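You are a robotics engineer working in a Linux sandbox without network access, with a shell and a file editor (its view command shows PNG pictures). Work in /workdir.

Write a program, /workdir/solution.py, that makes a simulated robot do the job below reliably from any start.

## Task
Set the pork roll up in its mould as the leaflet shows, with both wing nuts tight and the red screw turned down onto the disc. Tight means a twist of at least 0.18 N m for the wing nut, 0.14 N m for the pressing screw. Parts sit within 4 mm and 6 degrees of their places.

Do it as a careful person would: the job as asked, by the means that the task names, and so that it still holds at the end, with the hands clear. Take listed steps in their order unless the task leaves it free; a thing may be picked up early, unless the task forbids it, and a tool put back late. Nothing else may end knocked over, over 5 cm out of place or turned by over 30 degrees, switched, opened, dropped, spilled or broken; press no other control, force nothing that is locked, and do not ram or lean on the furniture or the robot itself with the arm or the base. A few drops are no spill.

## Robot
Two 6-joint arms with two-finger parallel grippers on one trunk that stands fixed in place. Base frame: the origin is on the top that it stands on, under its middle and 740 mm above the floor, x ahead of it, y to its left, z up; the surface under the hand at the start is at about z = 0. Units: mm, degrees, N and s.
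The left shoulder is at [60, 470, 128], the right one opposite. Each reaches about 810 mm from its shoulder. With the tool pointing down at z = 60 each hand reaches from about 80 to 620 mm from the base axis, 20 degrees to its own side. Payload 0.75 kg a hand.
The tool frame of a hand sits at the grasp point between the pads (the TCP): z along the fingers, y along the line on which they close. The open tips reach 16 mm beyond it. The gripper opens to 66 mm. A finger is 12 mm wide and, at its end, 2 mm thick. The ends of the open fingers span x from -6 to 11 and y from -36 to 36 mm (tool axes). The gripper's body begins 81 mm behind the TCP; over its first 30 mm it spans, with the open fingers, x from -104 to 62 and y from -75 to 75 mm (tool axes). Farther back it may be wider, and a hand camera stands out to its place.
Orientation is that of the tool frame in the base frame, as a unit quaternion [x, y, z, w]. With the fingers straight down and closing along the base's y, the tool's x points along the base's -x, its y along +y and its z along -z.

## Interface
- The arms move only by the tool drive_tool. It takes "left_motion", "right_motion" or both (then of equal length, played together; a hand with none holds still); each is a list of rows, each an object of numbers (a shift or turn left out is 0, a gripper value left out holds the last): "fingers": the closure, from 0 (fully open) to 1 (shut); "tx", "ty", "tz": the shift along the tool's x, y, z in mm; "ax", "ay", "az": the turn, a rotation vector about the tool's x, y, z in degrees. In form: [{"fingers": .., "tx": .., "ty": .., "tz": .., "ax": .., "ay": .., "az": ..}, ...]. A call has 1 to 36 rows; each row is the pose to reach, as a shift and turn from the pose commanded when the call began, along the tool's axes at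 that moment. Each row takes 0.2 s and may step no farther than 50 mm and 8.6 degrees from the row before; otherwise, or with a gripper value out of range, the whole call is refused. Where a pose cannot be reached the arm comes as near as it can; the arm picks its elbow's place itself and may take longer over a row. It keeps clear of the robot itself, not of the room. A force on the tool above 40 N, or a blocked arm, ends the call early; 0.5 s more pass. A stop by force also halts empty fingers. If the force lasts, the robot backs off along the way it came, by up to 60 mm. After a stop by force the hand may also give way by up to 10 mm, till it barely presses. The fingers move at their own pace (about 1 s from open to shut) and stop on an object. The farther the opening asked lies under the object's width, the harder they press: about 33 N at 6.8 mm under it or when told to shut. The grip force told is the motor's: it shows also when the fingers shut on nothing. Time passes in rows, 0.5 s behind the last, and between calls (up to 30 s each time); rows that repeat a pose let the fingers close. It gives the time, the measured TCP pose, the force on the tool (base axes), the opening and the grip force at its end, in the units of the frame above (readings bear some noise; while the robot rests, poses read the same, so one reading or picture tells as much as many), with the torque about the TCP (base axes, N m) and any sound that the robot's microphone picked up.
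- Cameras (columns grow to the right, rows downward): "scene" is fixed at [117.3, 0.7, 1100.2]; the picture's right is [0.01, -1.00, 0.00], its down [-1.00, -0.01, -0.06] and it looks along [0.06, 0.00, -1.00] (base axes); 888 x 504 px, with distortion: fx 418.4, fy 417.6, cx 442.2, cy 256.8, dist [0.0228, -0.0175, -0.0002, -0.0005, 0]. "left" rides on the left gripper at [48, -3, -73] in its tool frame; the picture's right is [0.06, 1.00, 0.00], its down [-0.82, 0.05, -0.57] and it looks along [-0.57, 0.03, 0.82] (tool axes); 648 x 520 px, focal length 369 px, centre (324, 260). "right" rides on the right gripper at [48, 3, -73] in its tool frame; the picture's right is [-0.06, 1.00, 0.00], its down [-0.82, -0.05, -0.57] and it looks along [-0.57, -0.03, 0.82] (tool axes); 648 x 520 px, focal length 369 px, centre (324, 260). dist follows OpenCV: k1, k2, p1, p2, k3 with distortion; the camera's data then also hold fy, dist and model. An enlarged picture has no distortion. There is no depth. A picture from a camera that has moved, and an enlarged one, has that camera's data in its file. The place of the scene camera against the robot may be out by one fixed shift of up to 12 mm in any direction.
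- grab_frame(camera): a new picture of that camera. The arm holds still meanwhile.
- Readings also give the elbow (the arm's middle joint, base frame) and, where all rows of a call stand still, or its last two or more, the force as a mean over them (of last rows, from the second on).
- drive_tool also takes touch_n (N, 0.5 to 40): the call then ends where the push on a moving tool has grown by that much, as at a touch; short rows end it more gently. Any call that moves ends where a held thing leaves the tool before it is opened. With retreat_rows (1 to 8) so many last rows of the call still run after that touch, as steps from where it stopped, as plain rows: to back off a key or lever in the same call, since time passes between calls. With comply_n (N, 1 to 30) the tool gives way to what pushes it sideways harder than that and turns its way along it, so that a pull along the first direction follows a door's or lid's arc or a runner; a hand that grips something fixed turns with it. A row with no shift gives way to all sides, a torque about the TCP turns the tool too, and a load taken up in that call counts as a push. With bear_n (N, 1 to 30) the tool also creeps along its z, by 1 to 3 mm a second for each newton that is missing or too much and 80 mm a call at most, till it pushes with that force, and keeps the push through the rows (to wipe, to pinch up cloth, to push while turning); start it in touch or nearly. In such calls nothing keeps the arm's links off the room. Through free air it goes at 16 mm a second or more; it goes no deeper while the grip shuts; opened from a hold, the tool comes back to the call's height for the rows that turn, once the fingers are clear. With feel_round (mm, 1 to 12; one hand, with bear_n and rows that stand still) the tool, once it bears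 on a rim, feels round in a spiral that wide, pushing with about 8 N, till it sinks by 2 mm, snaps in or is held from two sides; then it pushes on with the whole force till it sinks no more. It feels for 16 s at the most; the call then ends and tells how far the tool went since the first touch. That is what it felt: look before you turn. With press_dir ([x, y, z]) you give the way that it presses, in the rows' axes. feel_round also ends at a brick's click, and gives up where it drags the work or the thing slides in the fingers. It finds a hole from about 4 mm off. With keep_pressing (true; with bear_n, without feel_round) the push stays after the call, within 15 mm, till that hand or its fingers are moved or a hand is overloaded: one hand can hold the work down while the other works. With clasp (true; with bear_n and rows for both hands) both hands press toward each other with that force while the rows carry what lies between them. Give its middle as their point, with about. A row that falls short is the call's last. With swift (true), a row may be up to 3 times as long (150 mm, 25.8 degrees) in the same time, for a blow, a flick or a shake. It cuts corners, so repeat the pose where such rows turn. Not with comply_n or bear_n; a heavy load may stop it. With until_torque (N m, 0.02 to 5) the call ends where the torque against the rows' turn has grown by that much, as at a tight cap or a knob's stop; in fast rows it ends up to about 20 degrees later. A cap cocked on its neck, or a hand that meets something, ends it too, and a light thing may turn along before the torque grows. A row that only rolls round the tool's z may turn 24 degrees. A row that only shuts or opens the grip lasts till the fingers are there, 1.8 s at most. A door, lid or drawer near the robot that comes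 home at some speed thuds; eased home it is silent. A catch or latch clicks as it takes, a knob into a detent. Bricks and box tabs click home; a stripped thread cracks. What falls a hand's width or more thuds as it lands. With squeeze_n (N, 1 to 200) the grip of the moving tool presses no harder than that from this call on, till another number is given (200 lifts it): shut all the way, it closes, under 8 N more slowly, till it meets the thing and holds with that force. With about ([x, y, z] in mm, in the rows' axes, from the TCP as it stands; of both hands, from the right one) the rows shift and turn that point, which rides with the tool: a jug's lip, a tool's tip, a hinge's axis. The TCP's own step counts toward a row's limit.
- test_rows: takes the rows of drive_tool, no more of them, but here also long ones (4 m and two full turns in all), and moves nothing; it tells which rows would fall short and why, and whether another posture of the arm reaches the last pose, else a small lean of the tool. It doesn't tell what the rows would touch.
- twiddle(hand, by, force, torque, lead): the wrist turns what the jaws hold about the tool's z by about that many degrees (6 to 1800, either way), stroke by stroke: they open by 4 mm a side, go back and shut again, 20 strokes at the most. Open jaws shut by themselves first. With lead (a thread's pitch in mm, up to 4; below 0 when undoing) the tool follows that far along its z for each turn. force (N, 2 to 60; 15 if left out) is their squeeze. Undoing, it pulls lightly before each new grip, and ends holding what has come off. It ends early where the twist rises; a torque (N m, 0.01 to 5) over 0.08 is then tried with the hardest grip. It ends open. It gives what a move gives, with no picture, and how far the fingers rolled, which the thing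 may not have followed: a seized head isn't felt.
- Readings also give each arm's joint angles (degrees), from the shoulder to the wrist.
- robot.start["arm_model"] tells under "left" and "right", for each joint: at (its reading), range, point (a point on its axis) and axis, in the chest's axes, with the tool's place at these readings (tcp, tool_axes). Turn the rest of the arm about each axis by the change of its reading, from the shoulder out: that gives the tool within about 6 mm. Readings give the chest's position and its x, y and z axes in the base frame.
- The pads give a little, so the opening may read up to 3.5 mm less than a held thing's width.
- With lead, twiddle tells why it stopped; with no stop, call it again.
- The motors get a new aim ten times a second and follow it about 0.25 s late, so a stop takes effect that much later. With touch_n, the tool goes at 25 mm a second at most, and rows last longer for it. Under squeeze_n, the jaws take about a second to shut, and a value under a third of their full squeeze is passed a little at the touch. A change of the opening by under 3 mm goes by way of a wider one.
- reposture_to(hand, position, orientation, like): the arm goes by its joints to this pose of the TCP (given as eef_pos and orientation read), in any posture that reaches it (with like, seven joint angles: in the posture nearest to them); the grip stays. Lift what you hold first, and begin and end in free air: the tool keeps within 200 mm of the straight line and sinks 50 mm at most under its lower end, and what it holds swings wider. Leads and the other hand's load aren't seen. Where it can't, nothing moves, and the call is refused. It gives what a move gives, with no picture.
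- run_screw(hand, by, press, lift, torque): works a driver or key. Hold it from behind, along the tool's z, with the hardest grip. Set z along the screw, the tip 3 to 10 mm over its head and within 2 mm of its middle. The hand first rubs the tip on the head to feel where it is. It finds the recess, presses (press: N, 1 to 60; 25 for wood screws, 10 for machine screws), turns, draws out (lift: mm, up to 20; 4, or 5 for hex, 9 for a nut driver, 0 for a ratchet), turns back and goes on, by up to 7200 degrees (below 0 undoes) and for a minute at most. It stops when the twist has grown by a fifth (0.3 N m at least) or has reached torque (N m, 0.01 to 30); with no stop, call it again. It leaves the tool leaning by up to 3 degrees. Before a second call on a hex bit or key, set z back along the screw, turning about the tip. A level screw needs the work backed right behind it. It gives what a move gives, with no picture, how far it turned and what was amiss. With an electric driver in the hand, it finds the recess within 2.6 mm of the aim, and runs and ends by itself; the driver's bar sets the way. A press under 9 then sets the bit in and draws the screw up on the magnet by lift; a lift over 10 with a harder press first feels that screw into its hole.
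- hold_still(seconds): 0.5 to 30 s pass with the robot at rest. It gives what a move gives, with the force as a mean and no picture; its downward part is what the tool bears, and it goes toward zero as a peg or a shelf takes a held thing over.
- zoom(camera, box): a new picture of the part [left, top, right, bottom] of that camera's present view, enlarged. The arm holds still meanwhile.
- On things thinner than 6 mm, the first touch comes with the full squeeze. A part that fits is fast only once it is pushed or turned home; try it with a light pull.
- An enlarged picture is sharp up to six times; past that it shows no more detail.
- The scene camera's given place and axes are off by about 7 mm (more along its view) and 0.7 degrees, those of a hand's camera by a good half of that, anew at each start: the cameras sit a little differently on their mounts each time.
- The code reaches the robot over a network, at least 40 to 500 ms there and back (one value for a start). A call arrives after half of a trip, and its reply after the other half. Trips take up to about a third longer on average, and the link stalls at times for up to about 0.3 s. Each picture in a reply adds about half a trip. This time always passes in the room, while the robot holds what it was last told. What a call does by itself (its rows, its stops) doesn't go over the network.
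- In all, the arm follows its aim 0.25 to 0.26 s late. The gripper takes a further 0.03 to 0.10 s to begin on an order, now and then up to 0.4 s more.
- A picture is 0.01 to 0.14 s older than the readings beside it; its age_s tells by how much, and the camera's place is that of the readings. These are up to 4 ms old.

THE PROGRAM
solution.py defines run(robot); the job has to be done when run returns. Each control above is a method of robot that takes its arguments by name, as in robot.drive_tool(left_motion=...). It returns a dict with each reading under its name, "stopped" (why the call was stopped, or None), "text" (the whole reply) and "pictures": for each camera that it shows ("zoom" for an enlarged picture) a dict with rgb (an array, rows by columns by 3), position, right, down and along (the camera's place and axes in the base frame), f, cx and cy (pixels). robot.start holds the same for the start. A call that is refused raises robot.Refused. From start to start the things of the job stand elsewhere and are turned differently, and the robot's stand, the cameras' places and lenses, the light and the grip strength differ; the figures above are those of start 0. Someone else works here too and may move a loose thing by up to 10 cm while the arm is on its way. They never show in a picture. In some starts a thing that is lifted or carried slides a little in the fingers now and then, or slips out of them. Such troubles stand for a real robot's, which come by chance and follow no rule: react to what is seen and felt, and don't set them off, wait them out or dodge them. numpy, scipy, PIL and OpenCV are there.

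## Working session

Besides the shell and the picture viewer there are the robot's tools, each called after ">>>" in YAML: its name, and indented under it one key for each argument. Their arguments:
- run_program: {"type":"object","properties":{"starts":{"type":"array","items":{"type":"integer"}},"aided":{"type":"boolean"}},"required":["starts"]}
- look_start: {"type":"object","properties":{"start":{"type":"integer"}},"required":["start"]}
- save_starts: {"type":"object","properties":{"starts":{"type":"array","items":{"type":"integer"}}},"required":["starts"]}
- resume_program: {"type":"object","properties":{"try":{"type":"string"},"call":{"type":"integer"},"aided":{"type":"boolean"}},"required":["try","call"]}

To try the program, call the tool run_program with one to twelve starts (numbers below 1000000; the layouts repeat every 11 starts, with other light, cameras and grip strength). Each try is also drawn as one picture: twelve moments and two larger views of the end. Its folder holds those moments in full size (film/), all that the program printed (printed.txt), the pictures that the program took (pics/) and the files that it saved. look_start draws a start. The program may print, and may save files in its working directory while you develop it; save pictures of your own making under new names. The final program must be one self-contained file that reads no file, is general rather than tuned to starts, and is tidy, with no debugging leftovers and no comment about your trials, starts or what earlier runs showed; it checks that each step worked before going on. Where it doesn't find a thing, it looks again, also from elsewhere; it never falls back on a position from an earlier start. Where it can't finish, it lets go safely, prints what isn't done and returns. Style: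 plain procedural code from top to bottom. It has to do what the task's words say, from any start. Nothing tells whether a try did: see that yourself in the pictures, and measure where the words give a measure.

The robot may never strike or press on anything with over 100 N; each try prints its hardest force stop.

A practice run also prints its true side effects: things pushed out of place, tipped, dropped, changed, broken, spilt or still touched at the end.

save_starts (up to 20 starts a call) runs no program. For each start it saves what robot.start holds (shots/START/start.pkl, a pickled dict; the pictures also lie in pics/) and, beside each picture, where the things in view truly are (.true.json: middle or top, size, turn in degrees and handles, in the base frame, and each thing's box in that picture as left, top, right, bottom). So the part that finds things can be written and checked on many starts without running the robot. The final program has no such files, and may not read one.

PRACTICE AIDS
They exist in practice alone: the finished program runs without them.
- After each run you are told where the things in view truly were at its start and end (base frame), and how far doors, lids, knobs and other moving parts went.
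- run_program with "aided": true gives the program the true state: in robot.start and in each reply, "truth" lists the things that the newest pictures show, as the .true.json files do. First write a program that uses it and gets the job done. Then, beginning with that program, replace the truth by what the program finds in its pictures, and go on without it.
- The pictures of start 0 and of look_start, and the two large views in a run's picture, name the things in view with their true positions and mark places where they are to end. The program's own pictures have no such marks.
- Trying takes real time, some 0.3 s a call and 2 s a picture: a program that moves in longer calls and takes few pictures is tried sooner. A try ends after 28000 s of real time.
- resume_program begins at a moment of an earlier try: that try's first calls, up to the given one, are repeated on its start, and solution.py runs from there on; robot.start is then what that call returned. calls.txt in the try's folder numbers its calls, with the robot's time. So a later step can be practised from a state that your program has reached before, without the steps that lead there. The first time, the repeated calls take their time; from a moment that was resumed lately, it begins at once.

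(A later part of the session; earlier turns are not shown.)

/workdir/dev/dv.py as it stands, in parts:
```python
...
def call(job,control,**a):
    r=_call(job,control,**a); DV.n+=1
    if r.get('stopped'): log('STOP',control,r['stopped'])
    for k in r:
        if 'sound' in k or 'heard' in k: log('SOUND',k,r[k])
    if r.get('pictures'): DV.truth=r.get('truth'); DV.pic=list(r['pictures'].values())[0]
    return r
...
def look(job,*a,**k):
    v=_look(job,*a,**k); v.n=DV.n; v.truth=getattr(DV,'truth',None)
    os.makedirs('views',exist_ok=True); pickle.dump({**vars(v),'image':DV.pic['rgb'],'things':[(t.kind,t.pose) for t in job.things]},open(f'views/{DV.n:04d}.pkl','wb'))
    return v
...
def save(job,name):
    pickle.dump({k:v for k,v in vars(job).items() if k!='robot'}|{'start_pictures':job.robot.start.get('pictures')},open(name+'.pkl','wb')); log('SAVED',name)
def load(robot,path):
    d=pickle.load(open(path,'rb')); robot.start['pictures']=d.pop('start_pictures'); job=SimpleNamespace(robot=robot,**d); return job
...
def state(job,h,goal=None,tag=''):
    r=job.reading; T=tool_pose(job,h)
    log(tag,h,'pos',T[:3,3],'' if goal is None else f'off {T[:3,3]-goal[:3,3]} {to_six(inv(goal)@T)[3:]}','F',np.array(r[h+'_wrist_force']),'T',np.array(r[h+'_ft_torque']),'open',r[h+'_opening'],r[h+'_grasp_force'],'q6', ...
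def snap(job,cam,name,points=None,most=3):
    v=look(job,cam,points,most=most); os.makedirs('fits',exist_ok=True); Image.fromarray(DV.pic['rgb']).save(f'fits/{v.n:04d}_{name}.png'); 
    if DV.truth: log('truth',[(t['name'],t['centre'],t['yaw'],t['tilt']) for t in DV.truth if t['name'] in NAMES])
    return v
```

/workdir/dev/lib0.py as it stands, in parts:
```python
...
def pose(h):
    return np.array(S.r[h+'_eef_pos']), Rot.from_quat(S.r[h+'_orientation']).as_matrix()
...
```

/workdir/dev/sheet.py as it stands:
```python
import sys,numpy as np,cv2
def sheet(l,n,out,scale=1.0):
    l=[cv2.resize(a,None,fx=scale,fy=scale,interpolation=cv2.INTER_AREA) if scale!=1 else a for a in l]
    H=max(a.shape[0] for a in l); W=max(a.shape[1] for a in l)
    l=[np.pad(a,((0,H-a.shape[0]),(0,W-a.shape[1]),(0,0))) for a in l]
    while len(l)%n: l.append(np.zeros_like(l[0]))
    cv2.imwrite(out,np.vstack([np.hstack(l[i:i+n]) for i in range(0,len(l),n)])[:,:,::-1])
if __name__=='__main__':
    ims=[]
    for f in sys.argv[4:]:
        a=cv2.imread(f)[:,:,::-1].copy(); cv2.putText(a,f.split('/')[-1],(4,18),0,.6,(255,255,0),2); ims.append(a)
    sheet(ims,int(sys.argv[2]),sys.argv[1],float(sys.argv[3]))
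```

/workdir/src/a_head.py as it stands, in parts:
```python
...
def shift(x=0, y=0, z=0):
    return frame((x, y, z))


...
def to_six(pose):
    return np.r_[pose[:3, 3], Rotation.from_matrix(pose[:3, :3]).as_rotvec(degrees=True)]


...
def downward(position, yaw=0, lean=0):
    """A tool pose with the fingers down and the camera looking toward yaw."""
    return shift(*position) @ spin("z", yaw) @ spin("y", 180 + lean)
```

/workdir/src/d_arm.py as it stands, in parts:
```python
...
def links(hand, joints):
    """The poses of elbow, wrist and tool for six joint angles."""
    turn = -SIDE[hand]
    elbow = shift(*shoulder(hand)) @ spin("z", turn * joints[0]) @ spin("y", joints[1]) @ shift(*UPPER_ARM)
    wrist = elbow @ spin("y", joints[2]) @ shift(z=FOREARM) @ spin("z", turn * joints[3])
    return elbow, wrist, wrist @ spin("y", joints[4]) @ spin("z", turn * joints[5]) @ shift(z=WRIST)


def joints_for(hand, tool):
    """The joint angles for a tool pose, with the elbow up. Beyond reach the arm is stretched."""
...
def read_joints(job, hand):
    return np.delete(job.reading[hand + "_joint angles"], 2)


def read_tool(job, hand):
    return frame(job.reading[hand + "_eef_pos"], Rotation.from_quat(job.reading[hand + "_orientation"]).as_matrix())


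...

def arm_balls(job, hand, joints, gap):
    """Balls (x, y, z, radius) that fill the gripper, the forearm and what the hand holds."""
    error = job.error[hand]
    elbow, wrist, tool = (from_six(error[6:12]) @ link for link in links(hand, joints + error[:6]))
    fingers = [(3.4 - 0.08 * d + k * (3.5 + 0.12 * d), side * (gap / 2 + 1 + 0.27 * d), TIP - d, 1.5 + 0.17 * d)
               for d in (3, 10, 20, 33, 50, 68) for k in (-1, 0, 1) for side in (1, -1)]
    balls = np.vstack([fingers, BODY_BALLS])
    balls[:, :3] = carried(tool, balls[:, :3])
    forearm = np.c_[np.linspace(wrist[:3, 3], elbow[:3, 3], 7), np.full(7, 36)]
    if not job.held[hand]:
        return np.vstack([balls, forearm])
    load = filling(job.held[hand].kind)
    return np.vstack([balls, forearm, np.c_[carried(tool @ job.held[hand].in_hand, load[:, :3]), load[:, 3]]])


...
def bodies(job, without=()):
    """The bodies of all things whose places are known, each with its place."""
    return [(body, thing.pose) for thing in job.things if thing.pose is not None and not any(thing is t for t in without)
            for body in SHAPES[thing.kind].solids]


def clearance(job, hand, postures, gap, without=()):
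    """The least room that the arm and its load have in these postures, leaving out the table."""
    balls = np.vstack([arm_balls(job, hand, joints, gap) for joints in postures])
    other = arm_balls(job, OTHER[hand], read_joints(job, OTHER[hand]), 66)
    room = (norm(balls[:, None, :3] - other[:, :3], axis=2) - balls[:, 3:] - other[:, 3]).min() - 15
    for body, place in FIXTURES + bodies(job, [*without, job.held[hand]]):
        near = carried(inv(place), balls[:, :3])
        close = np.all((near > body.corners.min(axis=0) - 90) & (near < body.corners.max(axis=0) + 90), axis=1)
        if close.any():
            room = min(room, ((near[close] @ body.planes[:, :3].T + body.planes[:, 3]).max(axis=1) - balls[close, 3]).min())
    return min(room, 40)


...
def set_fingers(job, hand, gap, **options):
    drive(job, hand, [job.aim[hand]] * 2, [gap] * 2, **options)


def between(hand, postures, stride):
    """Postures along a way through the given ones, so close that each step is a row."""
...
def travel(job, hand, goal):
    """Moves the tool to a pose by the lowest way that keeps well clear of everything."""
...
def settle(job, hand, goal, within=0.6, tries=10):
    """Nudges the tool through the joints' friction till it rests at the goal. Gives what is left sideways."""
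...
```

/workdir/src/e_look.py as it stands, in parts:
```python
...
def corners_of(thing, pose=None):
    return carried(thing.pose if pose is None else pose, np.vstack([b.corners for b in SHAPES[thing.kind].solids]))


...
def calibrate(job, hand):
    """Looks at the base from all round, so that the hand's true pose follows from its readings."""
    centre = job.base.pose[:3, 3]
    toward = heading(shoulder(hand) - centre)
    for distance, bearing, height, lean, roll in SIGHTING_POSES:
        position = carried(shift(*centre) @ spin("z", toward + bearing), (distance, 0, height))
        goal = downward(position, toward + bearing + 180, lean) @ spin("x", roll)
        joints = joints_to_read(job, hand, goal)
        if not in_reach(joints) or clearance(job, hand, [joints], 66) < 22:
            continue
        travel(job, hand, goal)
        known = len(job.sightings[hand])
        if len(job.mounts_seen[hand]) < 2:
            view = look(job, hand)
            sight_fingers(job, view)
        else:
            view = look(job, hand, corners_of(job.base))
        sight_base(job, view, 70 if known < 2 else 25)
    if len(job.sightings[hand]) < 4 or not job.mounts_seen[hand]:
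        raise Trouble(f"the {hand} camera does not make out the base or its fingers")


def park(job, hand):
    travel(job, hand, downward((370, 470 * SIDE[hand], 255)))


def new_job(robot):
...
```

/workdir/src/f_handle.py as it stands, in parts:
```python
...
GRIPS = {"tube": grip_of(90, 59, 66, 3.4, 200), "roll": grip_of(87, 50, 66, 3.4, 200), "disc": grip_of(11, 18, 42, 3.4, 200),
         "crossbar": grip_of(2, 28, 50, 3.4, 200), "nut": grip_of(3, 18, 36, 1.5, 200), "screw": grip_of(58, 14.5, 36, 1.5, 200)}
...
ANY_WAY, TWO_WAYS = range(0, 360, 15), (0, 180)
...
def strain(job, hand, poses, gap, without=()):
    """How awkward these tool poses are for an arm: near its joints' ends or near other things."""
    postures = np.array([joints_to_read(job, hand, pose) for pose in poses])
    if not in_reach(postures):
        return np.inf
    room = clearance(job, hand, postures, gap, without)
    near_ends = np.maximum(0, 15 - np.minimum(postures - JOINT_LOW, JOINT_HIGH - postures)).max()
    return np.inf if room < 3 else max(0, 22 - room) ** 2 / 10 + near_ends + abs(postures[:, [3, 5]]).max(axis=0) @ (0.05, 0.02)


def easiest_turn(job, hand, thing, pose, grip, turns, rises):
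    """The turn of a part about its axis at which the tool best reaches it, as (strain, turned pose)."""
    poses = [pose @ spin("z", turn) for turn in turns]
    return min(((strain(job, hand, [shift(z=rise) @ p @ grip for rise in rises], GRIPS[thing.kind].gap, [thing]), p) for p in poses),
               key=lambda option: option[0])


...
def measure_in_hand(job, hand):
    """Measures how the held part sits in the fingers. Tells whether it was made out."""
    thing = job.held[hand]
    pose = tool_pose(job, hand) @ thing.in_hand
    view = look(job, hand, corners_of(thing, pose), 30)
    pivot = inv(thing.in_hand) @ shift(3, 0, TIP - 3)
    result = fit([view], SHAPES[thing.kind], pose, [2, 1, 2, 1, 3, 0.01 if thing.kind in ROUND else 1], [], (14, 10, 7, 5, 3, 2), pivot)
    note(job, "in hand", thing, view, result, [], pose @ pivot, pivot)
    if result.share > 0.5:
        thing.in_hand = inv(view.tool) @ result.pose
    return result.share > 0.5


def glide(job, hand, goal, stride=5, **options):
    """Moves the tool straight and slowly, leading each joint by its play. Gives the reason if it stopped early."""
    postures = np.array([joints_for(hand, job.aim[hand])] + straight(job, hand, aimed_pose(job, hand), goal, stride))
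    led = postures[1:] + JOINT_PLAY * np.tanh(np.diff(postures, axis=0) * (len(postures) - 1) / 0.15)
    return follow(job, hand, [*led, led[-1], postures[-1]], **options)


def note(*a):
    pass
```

```bash
cd /workdir; cat runs/012_start0/log.txt | cut -c1-230; ls runs/012_start0/fits
```

```text
[16] right 7 [ 0.08  0.33  0.12 -0.37 -0.01 -1.62  1.46 -0.7  -0.35 -0.23 -0.42  0.06 -1.06 -2.01  3.97  0.18 -0.33  0.21]
[39] left 11 [-0.76  0.24 -0.37  3.16 -0.96 -0.26 -3.58  1.91  0.16 -0.14 -0.1   0.27  1.74  1.01 -6.7   0.1  -0.19 -0.22]
[39] SAVED cal
[39] pick tube 0.24321512736858308
[42] measure tube view 42 share 0.90 298 moved [ 0.34 -0.22  0.2  -0.    0.02 -0.  ] at [361.04 148.59   0.2 ] tilt 0.02
[43] glided left pos [362.15 145.63 130.15] off [-1.06 -0.29 -0.35] [ 0.24  0.1  -0.18] F [-3.   3.6 -1.4] T [-0.1  -0.21 -0.03] open 65.8 0.1 q6 -4.1
[44] settled 1 left pos [363.27 145.54 130.07] off [ 0.06 -0.38 -0.43] [ 0.23 -0.16  0.12] F [ 1.3 -2.1  1.5] T [0.06 0.1  0.  ] open 65.8 0.1 q6 -4.5
[45] measure tube view 45 share 0.91 307 moved [-0.04 -0.26 -0.18  0.    0.07 -0.  ] at [360.82 148.46   0.02] tilt 0.09
[46] down left pos [363.02 145.8  107.7 ] off [-0.05  0.11  1.39] [ 0.14 -0.06  0.02] F [-4.8  4.7 -1.6] T [-0.18 -0.11 -0.03] open 65.8 0.0 q6 -4.3
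[47] shut left pos [362.29 145.05 107.42] off [-0.78 -0.64  1.1 ] [ 0.14 -0.06  0.02] F [-2.9  1.6 -0.1] T [0.15 0.03 0.  ] open 58.1 32.7 q6 -4.2
[48] in hand tube view 48 share 0.52 326 moved [-0.33 -0.13  1.3  -0.01  0.16 -0.  ] at [360.77 148.34  -1.29] tilt 0.25
[49] lifted left pos [361.29 146.51 128.64] off [-1.78  0.82 -7.67] [0.18 0.96 0.09] F [ 2.6 -2.  -3. ] T [-0.06  0.05  0.02] open 58.1 32.7 q6 -4.2
[50] in hand tube view 50 share 0.45 327 moved [-0.24 -0.25  0.19  0.09  0.    0.  ] at [358.32 150.82  19.82] tilt 1.28
[50] put inf
[52] in hand tube view 52 share 0.57 310 moved [ 1.75  0.94 -0.64  0.9   0.97 -0.  ] at [240.17  43.81  29.96] tilt 1.86
[53] base base view 53 share 0.90 108 moved [-0.26 -0.02  0.44 -0.02  0.03  0.09] at [239.98  40.26   0.44] tilt 0.03
[54] glided left pos [238.54  36.16 127.16] off [ 0.54  0.54 -6.42] [ 0.28  0.87 -0.08] F [ 0.6 -2.4 -3.3] T [-0.04  0.11  0.02] open 58.1 32.6 q6 -22.4
[59] settled 5 left pos [237.86  35.7  133.93] off [-0.15  0.08  0.35] [ 0.03 -0.02 -0.07] F [-1.1  2.7 -5. ] T [-0.15 -0.14 -0.06] open 58.1 33.0 q6 -22.4
[60] down left pos [238.33  34.71 128.88] off [ 0.32 -0.92  6.3 ] [-0.15 -0.5  -0.06] F [ 2.2 -4.8  4.9] T [ 0.28  0.11 -0.01] open 58.1 32.4 q6 -22.4
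[61] in hand tube view 61 share 0.58 328 moved [-0.57 -0.38 -0.24 -2.17  0.66  0.  ] at [243.77  38.93  21.12] tilt 2.30
[62] open left pos [238.45  34.31 128.39] off [ 0.44 -1.31  5.81] [-0.31 -0.66 -0.07] F [ 0.3 -5.6  2.2] T [ 0.22  0.04 -0.02] open 66.3 0.1 q6 -22.4
[64] truth [('mould tube', [239.0, 40.0, 70.0], -162.0, 0), ('wrapped pork roll', [143.0, 337.0, 50.0], -74.0, 0), ('pressing disc', [248.0, 297.0, 13.0], -60.0, 0), ('mould crossbar', [333.0, -76.0, 5.0], -85.0, 0), ('wing nut', 
[64] SAVED tube
[64] pick roll 0.1979282837285715
[67] measure roll view 67 share 0.75 204 moved [ 0.22  0.4  -0.33  0.    0.02  0.  ] at [143.46 337.02  -0.33] tilt 0.02
[68] glided left pos [145.72 333.03 123.17] off [ 0.5  -1.05  3.2 ] [ 0.21 -1.14 -0.09] F [ 0.8 -1.4  1.4] T [ 0.07  0.1  -0.01] open 66.3 0.1 q6 -2.4
[76] settled 8 left pos [145.7  334.43 119.71] off [ 0.48  0.34 -0.26] [ 0.13  0.1  -0.12] F [ 1.9 -1.2 -1.2] T [0.02 0.02 0.01] open 66.3 0.0 q6 -2.3
[77] measure roll view 77 share 0.74 213 moved [-0.26 -0.02  0.02 -0.    0.03  0.  ] at [143.3  337.23  -0.31] tilt 0.04
[78] down left pos [145.51 334.28 104.59] off [0.42 0.03 1.6 ] [ 0.11 -0.07 -0.21] F [ 1.2 -1.1 -0.6] T [-0.12  0.02  0.03] open 66.3 0.1 q6 -2.2
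[79] shut left pos [145.2  334.19 104.69] off [ 0.11 -0.06  1.7 ] [ 0.11 -0.07 -0.21] F [-0.1 -0.1  0.3] T [-0.13 -0.19 -0.08] open 48.9 33.0 q6 -2.1
[80] in hand roll view 80 share 0.72 218 moved [-0.22  0.75 -0.06  0.53  0.12 -0.  ] at [143.24 337.15  -0.24] tilt 0.55
[81] lifted left pos [144.51 335.47 132.76] off [-0.58  1.22 -0.23] [0.07 0.12 0.15] F [-0.2 -1.2 -2.5] T [0.16 0.04 0.  ] open 48.9 33.1 q6 -2.5
[82] in hand roll view 82 share 0.72 217 moved [ 0.27  0.26 -0.56  0.11 -0.09  0.  ] at [142.47 338.93  28.4 ] tilt 0.65
[82] put inf
[84] in hand roll view 84 share 0.76 217 moved [ 0.36  0.08  0.28 -0.06  0.05  0.  ] at [241.72  39.86 125.15] tilt 1.66
[85] base base view 85 share 0.87 70 moved [-0.05 -0.33  0.87 -0.    0.01 -0.  ] at [239.67  40.05   0.87] tilt 0.01
[86] glided left pos [240.73  34.04 224.22] off [ 2.21 -2.1  -8.31] [ 0.57  1.39 -0.28] F [  4.  -10.4   1.2] T [0.2  0.08 0.03] open 48.9 32.7 q6 -22.3
[91] settled 5 left pos [238.74  36.61 232.51] off [ 0.23  0.48 -0.02] [0.15 0.17 0.13] F [-1.2  2.8 -6.6] T [-0.21 -0.08 -0.04] open 48.9 32.9 q6 -22.6
[92] down left pos [238.44  36.02 148.18] off [-0.08 -0.11  5.65] [-0.21 -0.55 -0.34] F [-0.2 -1.3 -1.5] T [ 0.08 -0.02 -0.01] open 48.9 33.2 q6 -21.9
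[93] in hand roll view 93 share 0.58 218 moved [ 0.24 -0.12 -0.3   0.08  0.32 -0.  ] at [239.72  39.68  43.79] tilt 0.27
[94] open left pos [238.42  35.91 148.28] off [-0.1  -0.22  5.75] [-0.21 -0.55 -0.34] F [-0.5 -0.4 -0.6] T [ 0.07 -0.02  0.03] open 66.0 0.0 q6 -21.9
[96] truth [('mould tube', [239.0, 39.0, 70.0], -162.0, 0), ('wrapped pork roll', [240.0, 38.0, 65.0], -104.0, 0), ('pressing disc', [248.0, 297.0, 13.0], -60.0, 0), ('mould crossbar', [333.0, -76.0, 5.0], -85.0, 0), ('wing nut', 
[96] SAVED roll
[96] pick disc 0.21117975201465236
[99] measure disc view 99 share 0.72 187 moved [ 0.55 -0.14 -0.16  0.    0.    0.  ] at [248.29 296.51  -0.16] tilt 0.01
[100] glided left pos [249.63 291.11  49.94] off [-1.05 -2.99  3.3 ] [ 0.71 -0.87 -0.42] F [-0.1 -0.3 -1.6] T [-0.16 -0.15 -0.01] open 42.1 0.1 q6 -2.7
[103] settled 3 left pos [250.82 293.54  47.04] off [ 0.13 -0.57  0.4 ] [ 0.4  -0.38 -0.28] F [-1.4  0.8  0.3] T [ 0.02 -0.02 -0.01] open 42.1 0.1 q6 -2.8
[104] measure disc view 104 share 0.71 196 moved [ 0.23 -0.39  0.2   0.    0.    0.  ] at [248.18 296.07   0.05] tilt 0.01
[105] down left pos [250.85 293.1   27.66] off [ 0.27 -0.56  0.32] [ 0.31 -0.52 -0.37] F [-0.6  1.   0.2] T [-0.1  -0.12  0.  ] open 42.1 0.0 q6 -2.7
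[106] shut left pos [250.85 293.11  27.76] off [ 0.28 -0.56  0.42] [ 0.41 -0.57 -0.26] F [-0.6  0.3  0. ] T [-0.14 -0.15 -0.01] open 16.6 33.3 q6 -2.7
[107] in hand disc view 107 share 0.57 167 moved [ 0.03  0.48 -0.16  0.07  0.01  0.  ] at [248.48 296.42   0.2 ] tilt 0.06
[108] lifted left pos [250.18 294.9   56.23] off [-0.4   1.23 -1.11] [ 0.16 -0.26  0.02] F [-0.4  0.3 -2.2] T [-0.08 -0.03  0.02] open 16.6 33.2 q6 -3.0
[109] in hand disc view 109 share 0.58 165 moved [-0.01 -0.21  0.02  0.16 -0.07  0.  ] at [247.65 298.23  28.67] tilt 0.26
[109] put inf
[111] in hand disc view 111 share 0.40 168 moved [ 1.31  0.7  -1.    1.21  0.72 -0.  ] at [240.55  42.8  141.7 ] tilt 0.73
[112] base base view 112 share 0.93 128 moved [ 0.09 -0.36  0.36 -0.02 -0.03  0.04] at [239.64  39.91   0.36] tilt 0.04
[113] glided left pos [239.15  37.1  156.37] off [-0.03  1.14  1.43] [-0.33 -0.09 -0.23] F [ 0.7  0.4 -0.4] T [0.   0.06 0.02] open 16.6 32.9 q6 -22.5
[114] settled 1 left pos [238.94  36.46 154.8 ] off [-0.25  0.51 -0.14] [-0.25 -0.01 -0.08] F [-1.1  4.1 -2.6] T [-0.23 -0.03  0.01] open 16.6 33.0 q6 -22.5
[115] down left pos [238.31  34.98 144.79] off [-0.87 -0.98  1.85] [-0.34 -0.41 -0.03] F [ 1.1 -4.4  2.1] T [0.12 0.09 0.04] open 16.6 32.9 q6 -22.5
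[116] in hand disc view 116 share 0.53 167 moved [ 1.43  0.78  0.14 -0.01  2.21  0.  ] at [239.75  40.77 117.08] tilt 1.80
[117] open left pos [238.55  35.19 144.72] off [-0.64 -0.77  1.78] [-0.34 -0.41 -0.11] F [ 1.  -3.7  1.5] T [0.02 0.05 0.03] open 42.0 0.0 q6 -22.5
[119] truth [('mould tube', [239.0, 39.0, 70.0], -162.0, 0), ('wrapped pork roll', [240.0, 38.0, 65.0], -104.0, 0), ('pressing disc', [240.0, 40.0, 128.0], -104.0, 0), ('mould crossbar', [333.0, -76.0, 5.0], -85.0, 0), ('wing nut'
[119] SAVED disc
0042_tube.png
0045_tube.png
0048_tube.png
0050_tube.png
0052_tube.png
0053_base.png
0061_tube.png
0064_after.png
0067_roll.png
0077_roll.png
0080_roll.png
0082_roll.png
0084_roll.png
0085_base.png
0093_roll.png
0096_after.png
0099_disc.png
0104_disc.png
0107_disc.png
0109_disc.png
0111_disc.png
0112_base.png
0116_disc.png
0119_after.png
```

```bash
cd /workdir; F=runs/012_start0/fits; python3 dev/sheet.py v/a.png 4 0.62 $F/0045* $F/0048* $F/0052* $F/0053* $F/0061* $F/0084* $F/0085* $F/0093* $F/0107* $F/0111* $F/0116* $F/0119*
```

```text
(no output)
```

View /workdir/v/a.png

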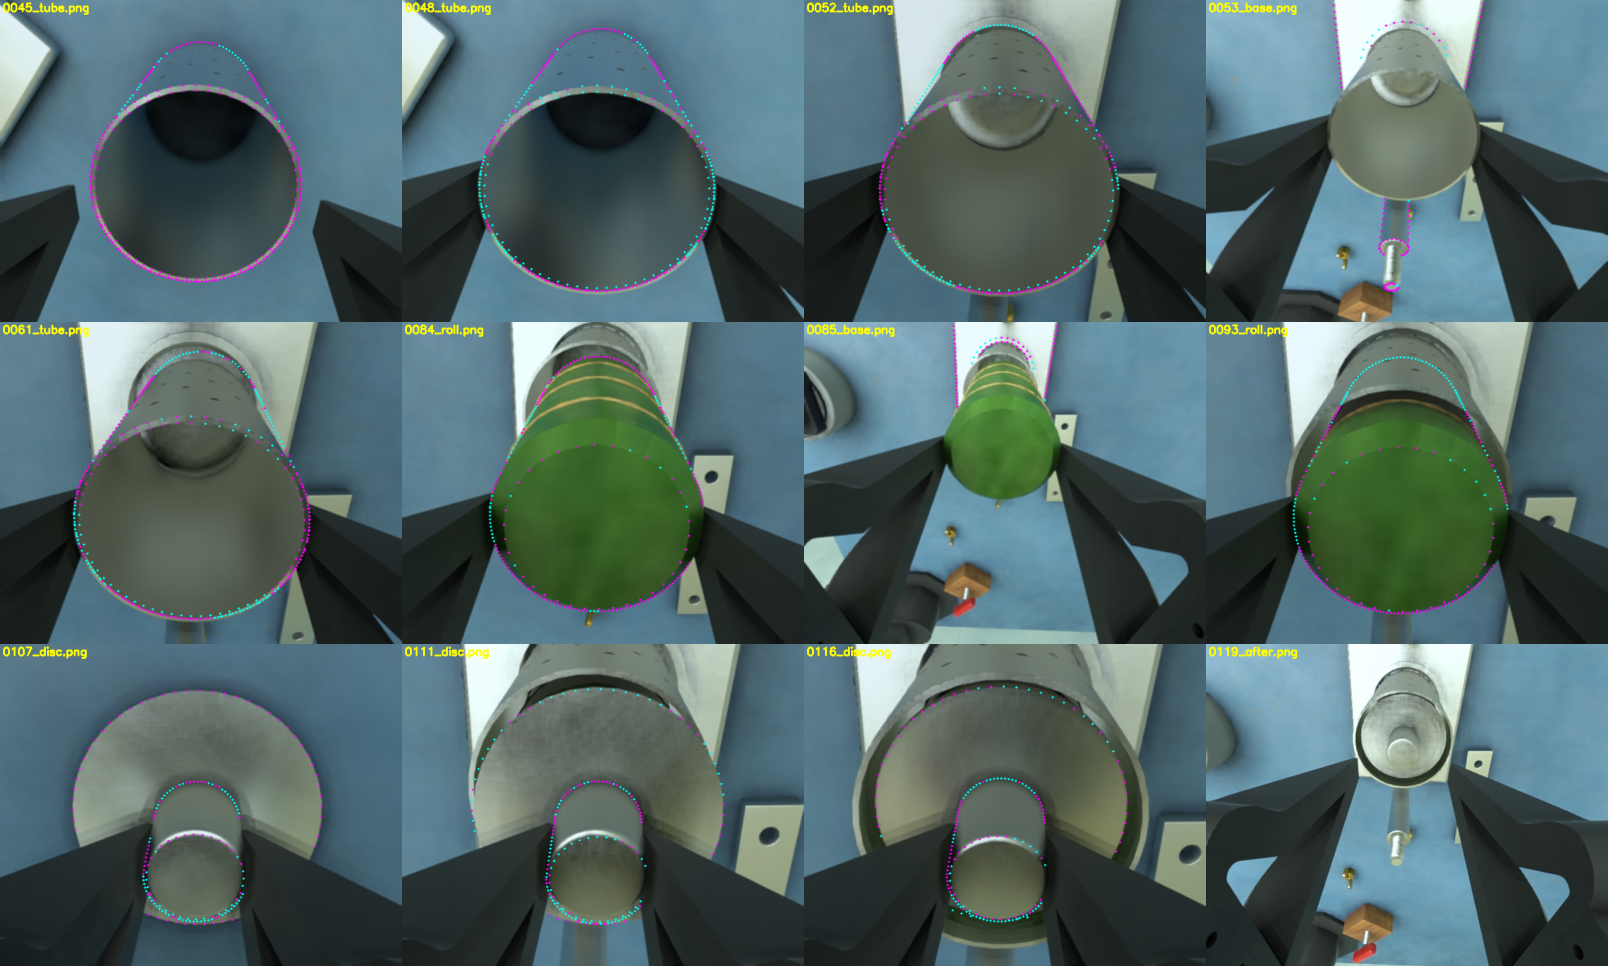

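```bash
cd /workdir; python3 - <<'E'
s=open('src/d_arm.py').read()
s=s.replace('''def arm_balls(job, hand, joints, gap):
    """Balls (x, y, z, radius) that fill the gripper, the forearm and what the hand holds."""''','''def arm_balls(job, hand, joints, gap, loaded=True):
    """Balls (x, y, z, radius) that fill the gripper, the forearm and what the hand holds."""''')
s=s.replace("    if not job.held[hand]:\n        return np.vstack([balls, forearm])","    if not (loaded and job.held[hand]):\n        return np.vstack([balls, forearm])")
s=s.replace("def clearance(job, hand, postures, gap, without=()):","def clearance(job, hand, postures, gap, without=(), loaded=True):").replace("arm_balls(job, hand, joints, gap) for joints in postures","arm_balls(job, hand, joints, gap, loaded) for joints in postures")
open('src/d_arm.py','w').write(s)
s=open('src/f_handle.py').read()
s=s.replace("room = clearance(job, hand, postures, gap, without)","room = clearance(job, hand, postures, gap, without, loaded=False)")
s=s.replace("view = look(job, hand, corners_of(thing, pose), 30)","view = look(job, hand)").replace("[], (14, 10, 7, 5, 3, 2), pivot)","[], (7, 5, 3, 2), pivot)")
open('src/f_handle.py','w').write(s)
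s=open('solution.py').read()
s=s[:s.index('def put(')]+'''def put(job,h,seat,mouth,turns,press=8):
    th=job.held[h]; G=GRIPS[th.kind]
    c,p=easiest_turn(job,h,th,job.base.pose@seat,inv(th.in_hand),turns,(0,mouth+10)); log('put',c)
    seat=inv(job.base.pose)@p
    travel(job,h,shift(z=mouth+10)@p@inv(th.in_hand)); measure_in_hand(job,h)
    v=look(job,h); scr=bodies(job,[job.base,th])+[(b,v.tool@th.in_hand) for b in SHAPES[th.kind].solids]
    r=fit([v],SHAPES['base'],job.base.pose,[2,2,1,.2,.2,.3],scr,(5,3,2)); note(job,'base',job.base,v,r,scr)
    p=r.pose@seat
    goal=shift(z=mouth+2.5)@p@inv(th.in_hand); glide(job,h,goal); state(job,h,goal,'glided'); n=DV.n; settle(job,h,goal,.4); state(job,h,goal,f'settled {DV.n-n}')
    goal=p@inv(th.in_hand); glide(job,h,shift(z=-press)@goal,3); state(job,h,goal,'down')
    measure_in_hand(job,h)
    return goal,p
'''
open('dev/ex1.py','w').write(s)
E
cat > solution.py <<'E'
exec(open('/workdir/dev/ex1.py').read())
def run(robot):
    job=load(robot,'/workdir/runs/012_start0/disc.pkl')
    park(job,'left'); h='right'
    th=get(job,'crossbar'); take(job,h,th,-12); goal,p=put(job,h,shift(z=147),19,TWO_WAYS)
    set_fingers(job,h,45); state(job,h,goal,'open'); job.held[h]=None; th.pose=p
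    glide(job,h,shift(z=30)@goal,8); snap(job,h,'after'); save(job,'bar')
    th=get(job,'nut'); take(job,h,th,0); goal,p=put(job,h,shift(56,0,164),2,ANY_WAY)
    save(job,'nut_on')
    snap(job,h,'on')
E
```

```text
(no output)
```

>>> resume_program:
  try: "012_start0"
  call: 119
  aided: true

```text
start 0: the program ran to its end; ended at 325 s after 66 calls; force stops 0; side effects: gio nut1 is still touched; picture: runs/013_start0/film.png
truly, at the start (base frame, mm): mould tube middle [361.0, 149.0, 55.0], turned -126.0 degrees; wrapped pork roll middle [143.0, 337.0, 50.0], turned -74.0 degrees; pressing disc middle [248.0, 297.0, 13.0], turned -60.0 degrees; mould crossbar middle [333.0, -76.0, 5.0], turned -85.0 degrees; wing nut middle [251.0, -142.0, 12.0], turned -112.0 degrees; wing nut middle [162.0, -237.0, 12.0], turned -79.0 degrees; pressing screw middle [193.0, -375.0, 44.0], turned -128.0 degrees; mould base middle [240.0, 40.0, 83.0], turned -90.0 degrees; screw block middle [193.0, -375.0, 18.0], turned -128.0 degrees; leaflet middle [706.0, -51.0, 133.0], turned -91.0 degrees
truly, at the end (base frame, mm): mould tube middle [240.0, 39.0, 70.0], turned -163.0 degrees; wrapped pork roll middle [241.0, 40.0, 65.0], turned -105.0 degrees; pressing disc middle [241.0, 40.0, 128.0], turned -102.0 degrees; mould crossbar middle [240.0, 41.0, 152.0], turned -90.0 degrees; wing nut middle [240.0, -16.0, 177.0], turned 75.0 degrees; wing nut middle [162.0, -237.0, 12.0], turned -79.0 degrees; pressing screw middle [193.0, -375.0, 44.0], turned -128.0 degrees; mould base middle [240.0, 40.0, 83.0], turned -90.0 degrees; screw block middle [193.0, -375.0, 18.0], turned -128.0 degrees
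```

```bash
cd /workdir; cat runs/013_start0/log.txt | cut -c1-200; F=runs/013_start0/fits; ls $F; tail -3 runs/013_start0/calls.txt; python3 dev/sheet.py v/a.png 4 0.6 $(ls $F/* | sed -n '3p;5p;6p;7p;8p;10p;11p;13p;14p;15p;16p')
```

```text
[1] pick crossbar 1.537534659526864
[4] measure crossbar view 4 share 0.98 127 moved [-0.09  0.28 -0.02  0.   -0.   -0.21] at [332.73 -76.11  -0.02] tilt 0.00
[5] glided right pos [332.53 -75.44  31.24] off [-0.21  0.73  0.61] [-0.    0.44 -0.19] F [2.4 2.9 1.6] T [-0.12  0.22  0.03] open 50.0 0.0 q6 -47.0
[6] settled 1 right pos [332.63 -75.64  31.15] off [-0.1   0.54  0.52] [ 0.01  0.44 -0.03] F [1.3 2.6 1. ] T [-0.15  0.17  0.02] open 50.0 0.0 q6 -46.9
[7] measure crossbar view 7 share 0.97 128 moved [ 0.34 -0.07 -0.04  0.   -0.01  0.  ] at [332.77 -75.77  -0.06] tilt 0.02
[8] down right pos [331.65 -76.16  18.66] off [-1.13 -0.32  0.07] [-0.3   0.43  0.16] F [-3.3 -3.4  4.7] T [-0.08  0.04 -0.09] open 49.6 0.1 q6 -47.2
[9] shut right pos [332.73 -75.97  18.56] off [-0.04 -0.13 -0.03] [-0.05  0.36  0.13] F [-1.9 -4.1  3.3] T [-0.13  0.19  0.  ] open 27.7 32.9 q6 -47.2
[10] in hand crossbar view 10 share 0.96 124 moved [ 0.15  0.86 -0.21  0.07 -0.08  0.17] at [331.93 -76.02   0.11] tilt 0.10
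[11] lifted right pos [330.83 -77.6   38.75] off [-1.95 -1.75 -9.84] [-0.9   1.14  0.09] F [ 1.7  2.5 -4.5] T [ 0.02 -0.03 -0.02] open 27.7 32.4 q6 -46.6
[12] in hand crossbar view 12 share 0.97 124 moved [ 0.03 -0.05  0.11 -0.01 -0.13 -0.14] at [329.83 -77.92  20.21] tilt 0.96
[12] put 5.921568778710842
[14] in hand crossbar view 14 share 0.93 124 moved [-0.47 -0.02  0.67 -0.12 -0.29  0.14] at [238.84  40.9  171.8 ] tilt 0.40
[15] base base view 15 share 0.97 40 moved [ 0.33  0.15  0.48  0.   -0.01  0.04] at [240.15  39.67   0.48] tilt 0.01
[16] glided right pos [240.65  39.99 184.24] off [-0.21  0.77 -3.85] [ 0.24  0.7  -0.02] F [-2.2 -5.3 -5.4] T [ 0.21 -0.12 -0.01] open 27.7 32.7 q6 -19.2
[26] settled 10 right pos [240.56  36.37 202.55] off [-0.29 -2.85 14.45] [ 0.18 -1.01 -0.01] F [-1.3 -3.8 -7.2] T [ 0.16 -0.13 -0.03] open 27.7 32.9 q6 -19.7
[27] down right pos [241.62  37.96 184.42] off [ 0.77 -1.26 17.83] [ 0.71 -2.31  0.23] F [-3.5 -9.2 -3.6] T [ 0.3  -0.11 -0.02] open 27.7 32.9 q6 -19.8
[28] in hand crossbar view 28 share 0.99 124 moved [ 0.38  0.24 -0.04 -0.03  2.12  0.14] at [240.88  38.62 165.25] tilt 0.62
[29] open right pos [241.54  37.85 184.32] off [ 0.69 -1.37 17.73] [ 0.72 -2.3   0.23] F [1.7 5.7 2. ] T [-0.22  0.06  0.02] open 45.0 0.1 q6 -19.8
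[31] truth [('mould tube', [240.0, 39.0, 70.0], -163.0, 0), ('wrapped pork roll', [241.0, 40.0, 65.0], -105.0, 0), ('pressing disc', [241.0, 40.0, 128.0], -102.0, 0), ('mould crossbar', [240.0, 41.0, 
[31] SAVED bar
[31] pick nut inf
[34] measure nut view 34 share 0.83 153 moved [ 0.75  0.33  0.23 -0.   -0.   -0.27] at [ 251.02 -142.82    0.23] tilt 0.00
[35] glided right pos [ 250.13 -143.34   43.43] off [-0.33  0.87 -1.2 ] [ 0.16  0.21 -0.3 ] F [0.4 1.8 0.1] T [-0.21  0.1   0.04] open 35.6 0.1 q6 172.7
[43] settled 8 right pos [ 250.74 -144.41   44.85] off [ 0.29 -0.21  0.22] [ 0.1  -0.11  0.02] F [ 2.1  2.6 -0.9] T [-0.16  0.15 -0.03] open 35.6 0.0 q6 173.2
[44] measure nut view 44 share 0.85 160 moved [-0.18  0.07  0.05 -0.01 -0.   -0.16] at [ 251.15 -142.67    0.28] tilt 0.01
[45] down right pos [ 251.36 -142.31   22.55] off [0.77 1.75 2.96] [-0.03  0.49 -0.16] F [ 0.  -0.8  0.3] T [-0.08 -0.02  0.04] open 35.6 0.0 q6 173.2
[46] shut right pos [ 251.48 -142.22   22.55] off [0.89 1.84 2.96] [-0.04  0.49 -0.16] F [-0.6 -0.6  0.2] T [-0.08 -0.03  0.05] open 17.0 33.2 q6 173.2
[47] in hand nut view 47 share 0.97 80 moved [-0.46 -0.45  0.23  0.02 -0.48  0.04] at [ 250.53 -143.      0.08] tilt 0.48
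[48] lifted right pos [ 250.72 -142.87   49.23] off [ 0.14  1.19 -0.36] [ 0.02 -0.01  0.03] F [ 0.7  2.7 -3. ] T [-0.02 -0.09  0.01] open 17.0 32.6 q6 173.4
[49] in hand nut view 49 share 0.97 79 moved [ 0.02  0.1   0.52  0.1  -0.83  0.01] at [ 249.71 -143.95   26.31] tilt 1.83
[49] put 6.417796767061976
[51] in hand nut view 51 share 0.91 81 moved [ 0.28  1.14  0.13 -0.28  0.03  0.18] at [238.38 -15.11 179.35] tilt 0.62
[52] base base view 52 share 0.89 123 moved [ 0.19  0.09  0.85 -0.04  0.01  0.12] at [240.09  39.81   0.85] tilt 0.04
[53] glided right pos [240.12 -15.84 195.93] off [-0.71  0.89  3.51] [ 0.45 -0.49 -0.08] F [2.7 3.9 3. ] T [-0.21  0.09  0.03] open 17.0 33.1 q6 -5.5
[63] settled 10 right pos [241.42 -17.85 194.76] off [ 0.6  -1.12  2.34] [0.1  0.12 0.33] F [-1.2 -3.9 -4.1] T [ 0.16 -0.16 -0.04] open 17.0 32.9 q6 -5.5
[64] down right pos [240.26 -16.65 187.13] off [-0.56  0.08 -0.79] [-0.01 -0.84  0.22] F [-1.1 -2.1 -1.6] T [ 0.18 -0.02  0.01] open 17.0 33.4 q6 -5.5
[65] in hand nut view 65 share 0.82 80 moved [ 0.06 -0.39  0.11 -0.03 -1.43 -0.34] at [240.22 -15.71 164.05] tilt 2.27
[65] SAVED nut_on
[66] truth [('mould tube', [240.0, 39.0, 70.0], -163.0, 0), ('wrapped pork roll', [241.0, 40.0, 65.0], -105.0, 0), ('pressing disc', [241.0, 40.0, 128.0], -102.0, 0), ('mould crossbar', [240.0, 41.0, 
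0004_crossbar.png
0007_crossbar.png
0010_crossbar.png
0012_crossbar.png
0014_crossbar.png
0015_base.png
0028_crossbar.png
0031_after.png
0034_nut.png
0044_nut.png
0047_nut.png
0049_nut.png
0051_nut.png
0052_base.png
0065_nut.png
0066_on.png
183 324.3 s drive_tool
184 324.5 s grab_frame
185 324.9 s grab_frame
```

View /workdir/v/a.png

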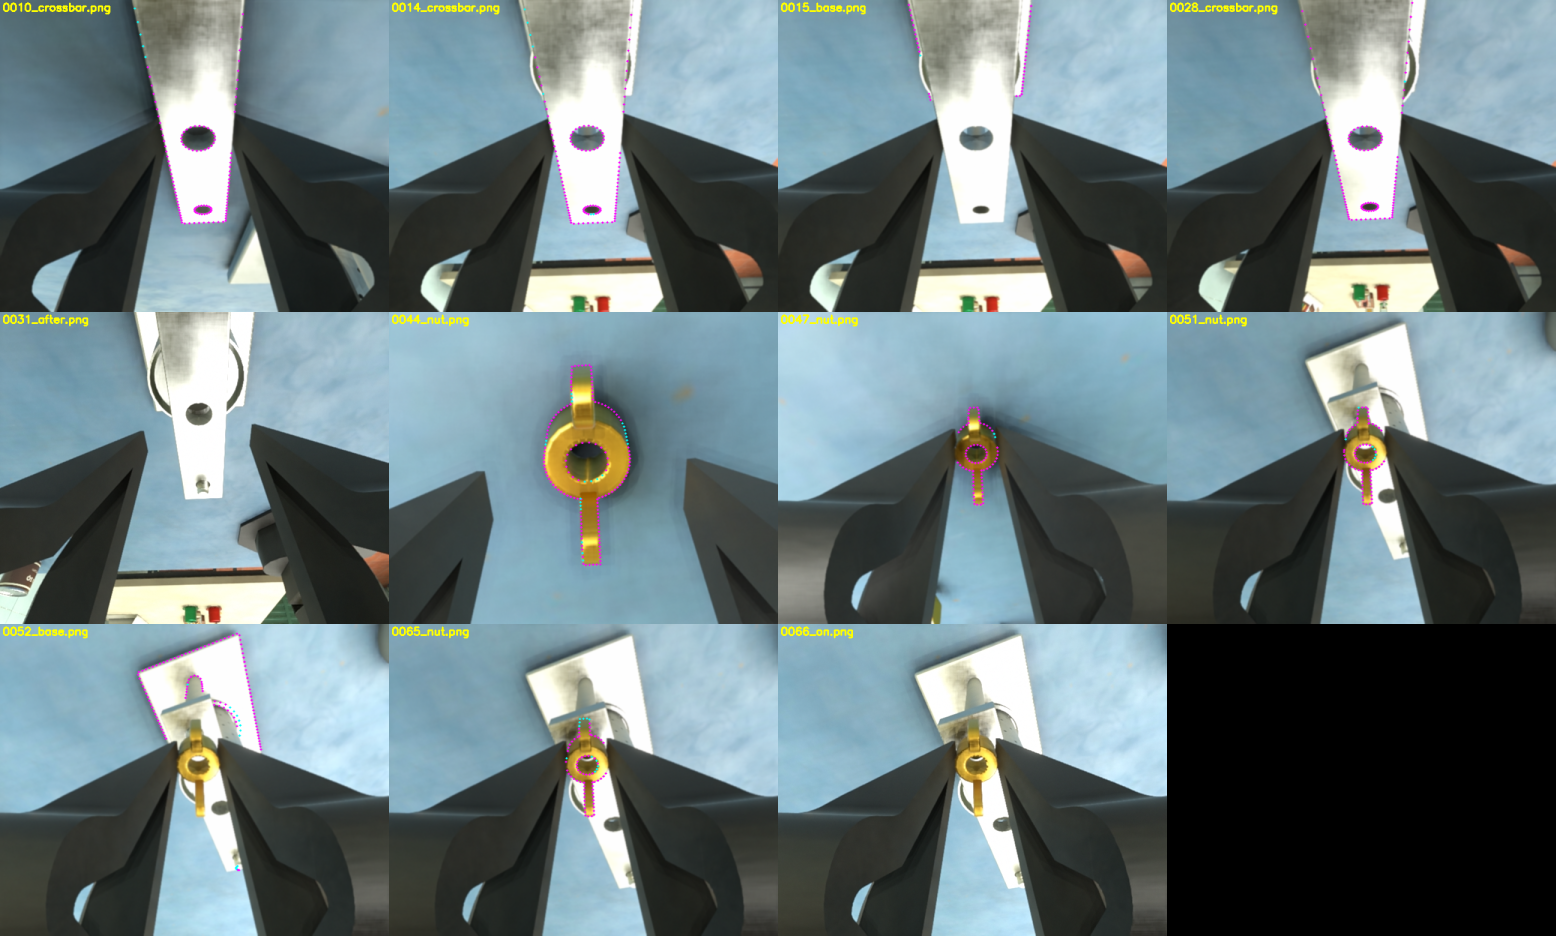

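```bash
cd /workdir; cat > solution.py <<'E'
exec(open('/workdir/dev/ex1.py').read())
D=[]
def raw(job,h,qs,tag):
    aims=[links(h,q)[2] for q in qs]
    rows=[dict(zip(("tx","ty","tz","ax","ay","az"),to_six(inv(job.aim[h])@a).round(4).tolist())) for a in aims]
    r=call(job,'drive_tool',**{h+'_motion':rows}); job.aim[h]=aims[-1]
    D.append(dict(tag=tag,h=h,cmd=np.array(qs[-1]),q=read_joints(job,h),qik=joints_for(h,read_tool(job,h)),F=r[h+'_wrist_force'],T=r[h+'_ft_torque'],t=r['clock'],text=r['text']))
def zig(job,h,goal,tag):
    q0=joints_for(h,goal); qs=between(h,[joints_for(h,job.aim[h]),q0],35)[1:]
    raw(job,h,qs+qs[-1:],tag+' arrive')
    pat=np.array([1,-1,1,1,-1,1.])*np.array([1,1,1,1.5,1.5,1.5])
    for k in (1,2,2,2,1.5,1,.5,0,-.5,-1,-1.5,-2,-2,-1,-.5,0,.5,1):
        raw(job,h,[q0+k*pat]*2,tag+f' {k}')
def run(robot):
    job=new_job(robot); h='right'
    for hh in HANDS: 
        qs=between(hh,[joints_for(hh,job.aim[hh]),joints_for(hh,downward((370,470*SIDE[hh],255)))],35)[1:]; raw(job,hh,qs,'park')
    for name,g in (('near',downward((220,-380,150),20)),('mid',downward((330,-200,150),45)),('post',downward((240,-16,215),68)),('far',downward((240,40,215),70,-12))):
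        zig(job,h,g,name)
    pickle.dump(D,open('D.pkl','wb'))
E
```

```text
(no output)
```

>>> run_program:
  starts: [0,1,13]

```text
start 0: the program ran to its end; ended at 92 s after 78 calls; force stops 0; side effects: none; picture: runs/014_start0/film.png
truly, at the start (base frame, mm): mould tube middle [361.0, 149.0, 55.0], turned -126.0 degrees; wrapped pork roll middle [143.0, 337.0, 50.0], turned -74.0 degrees; pressing disc middle [248.0, 297.0, 13.0], turned -60.0 degrees; mould crossbar middle [333.0, -76.0, 5.0], turned -85.0 degrees; wing nut middle [251.0, -142.0, 12.0], turned -112.0 degrees; wing nut middle [162.0, -237.0, 12.0], turned -79.0 degrees; pressing screw middle [193.0, -375.0, 44.0], turned -128.0 degrees; mould base middle [240.0, 40.0, 83.0], turned -90.0 degrees; screw block middle [193.0, -375.0, 18.0], turned -128.0 degrees; leaflet middle [706.0, -51.0, 133.0], turned -91.0 degrees
truly, at the end (base frame, mm): mould tube middle [361.0, 149.0, 55.0], turned -126.0 degrees; wrapped pork roll middle [143.0, 337.0, 50.0], turned -74.0 degrees; pressing disc middle [248.0, 297.0, 13.0], turned -60.0 degrees; mould crossbar middle [333.0, -76.0, 5.0], turned -85.0 degrees; wing nut middle [251.0, -142.0, 12.0], turned -112.0 degrees; pressing screw middle [193.0, -375.0, 44.0], turned -128.0 degrees; mould base middle [240.0, 40.0, 83.0], turned -90.0 degrees

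start 1: the program ran to its end; ended at 96 s after 78 calls; force stops 0; side effects: none; picture: runs/014_start1/film.png
truly, at the start (base frame, mm): mould tube middle [127.0, 236.0, 55.0], turned -84.0 degrees; wrapped pork roll middle [349.0, 295.0, 50.0], turned -63.0 degrees; pressing disc middle [217.0, 463.0, 13.0], turned -72.0 degrees; mould crossbar middle [91.0, -161.0, 5.0], turned -64.0 degrees; wing nut middle [243.0, -140.0, 12.0], turned -104.0 degrees; wing nut middle [215.0, -222.0, 12.0], turned -91.0 degrees; pressing screw middle [366.0, -249.0, 44.0], turned -112.0 degrees; mould base middle [240.0, 40.0, 83.0], turned -90.0 degrees; screw block middle [366.0, -249.0, 18.0], turned -112.0 degrees; leaflet middle [711.0, 171.0, 133.0], turned -91.0 degrees
truly, at the end (base frame, mm): mould tube middle [127.0, 236.0, 55.0], turned -84.0 degrees; wrapped pork roll middle [349.0, 295.0, 50.0], turned -63.0 degrees; pressing disc middle [217.0, 463.0, 13.0], turned -72.0 degrees; mould crossbar middle [91.0, -161.0, 5.0], turned -64.0 degrees; wing nut middle [243.0, -140.0, 12.0], turned -104.0 degrees; wing nut middle [215.0, -222.0, 12.0], turned -91.0 degrees; pressing screw middle [366.0, -249.0, 44.0], turned -112.0 degrees; mould base middle [240.0, 40.0, 83.0], turned -90.0 degrees; screw block middle [366.0, -249.0, 18.0], turned -112.0 degrees

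start 13: the program ran to its end; ended at 82 s after 78 calls; force stops 0; side effects: none; picture: runs/014_start13/film.png
truly, at the start (base frame, mm): mould tube middle [319.0, 184.0, 55.0], turned -108.0 degrees; wrapped pork roll middle [192.0, 337.0, 50.0], turned -81.0 degrees; pressing disc middle [273.0, 343.0, 13.0], turned -105.0 degrees; mould crossbar middle [179.0, -195.0, 5.0], turned -100.0 degrees; wing nut middle [252.0, -103.0, 12.0], turned -54.0 degrees; wing nut middle [249.0, -283.0, 12.0], turned -89.0 degrees; pressing screw middle [336.0, -234.0, 44.0], turned -94.0 degrees; screw block middle [336.0, -234.0, 18.0], turned -94.0 degrees; mould base middle [240.0, 40.0, 83.0], turned -90.0 degrees; leaflet middle [691.0, 83.0, 133.0], turned -90.0 degrees
truly, at the end (base frame, mm): mould tube middle [319.0, 184.0, 55.0], turned -108.0 degrees; wrapped pork roll middle [192.0, 337.0, 50.0], turned -81.0 degrees; pressing disc middle [273.0, 343.0, 13.0], turned -105.0 degrees; mould crossbar middle [179.0, -195.0, 5.0], turned -100.0 degrees; wing nut middle [252.0, -103.0, 12.0], turned -54.0 degrees; pressing screw middle [336.0, -234.0, 44.0], turned -94.0 degrees; mould base middle [240.0, 40.0, 83.0], turned -90.0 degrees; screw block middle [336.0, -234.0, 18.0], turned -94.0 degrees
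```

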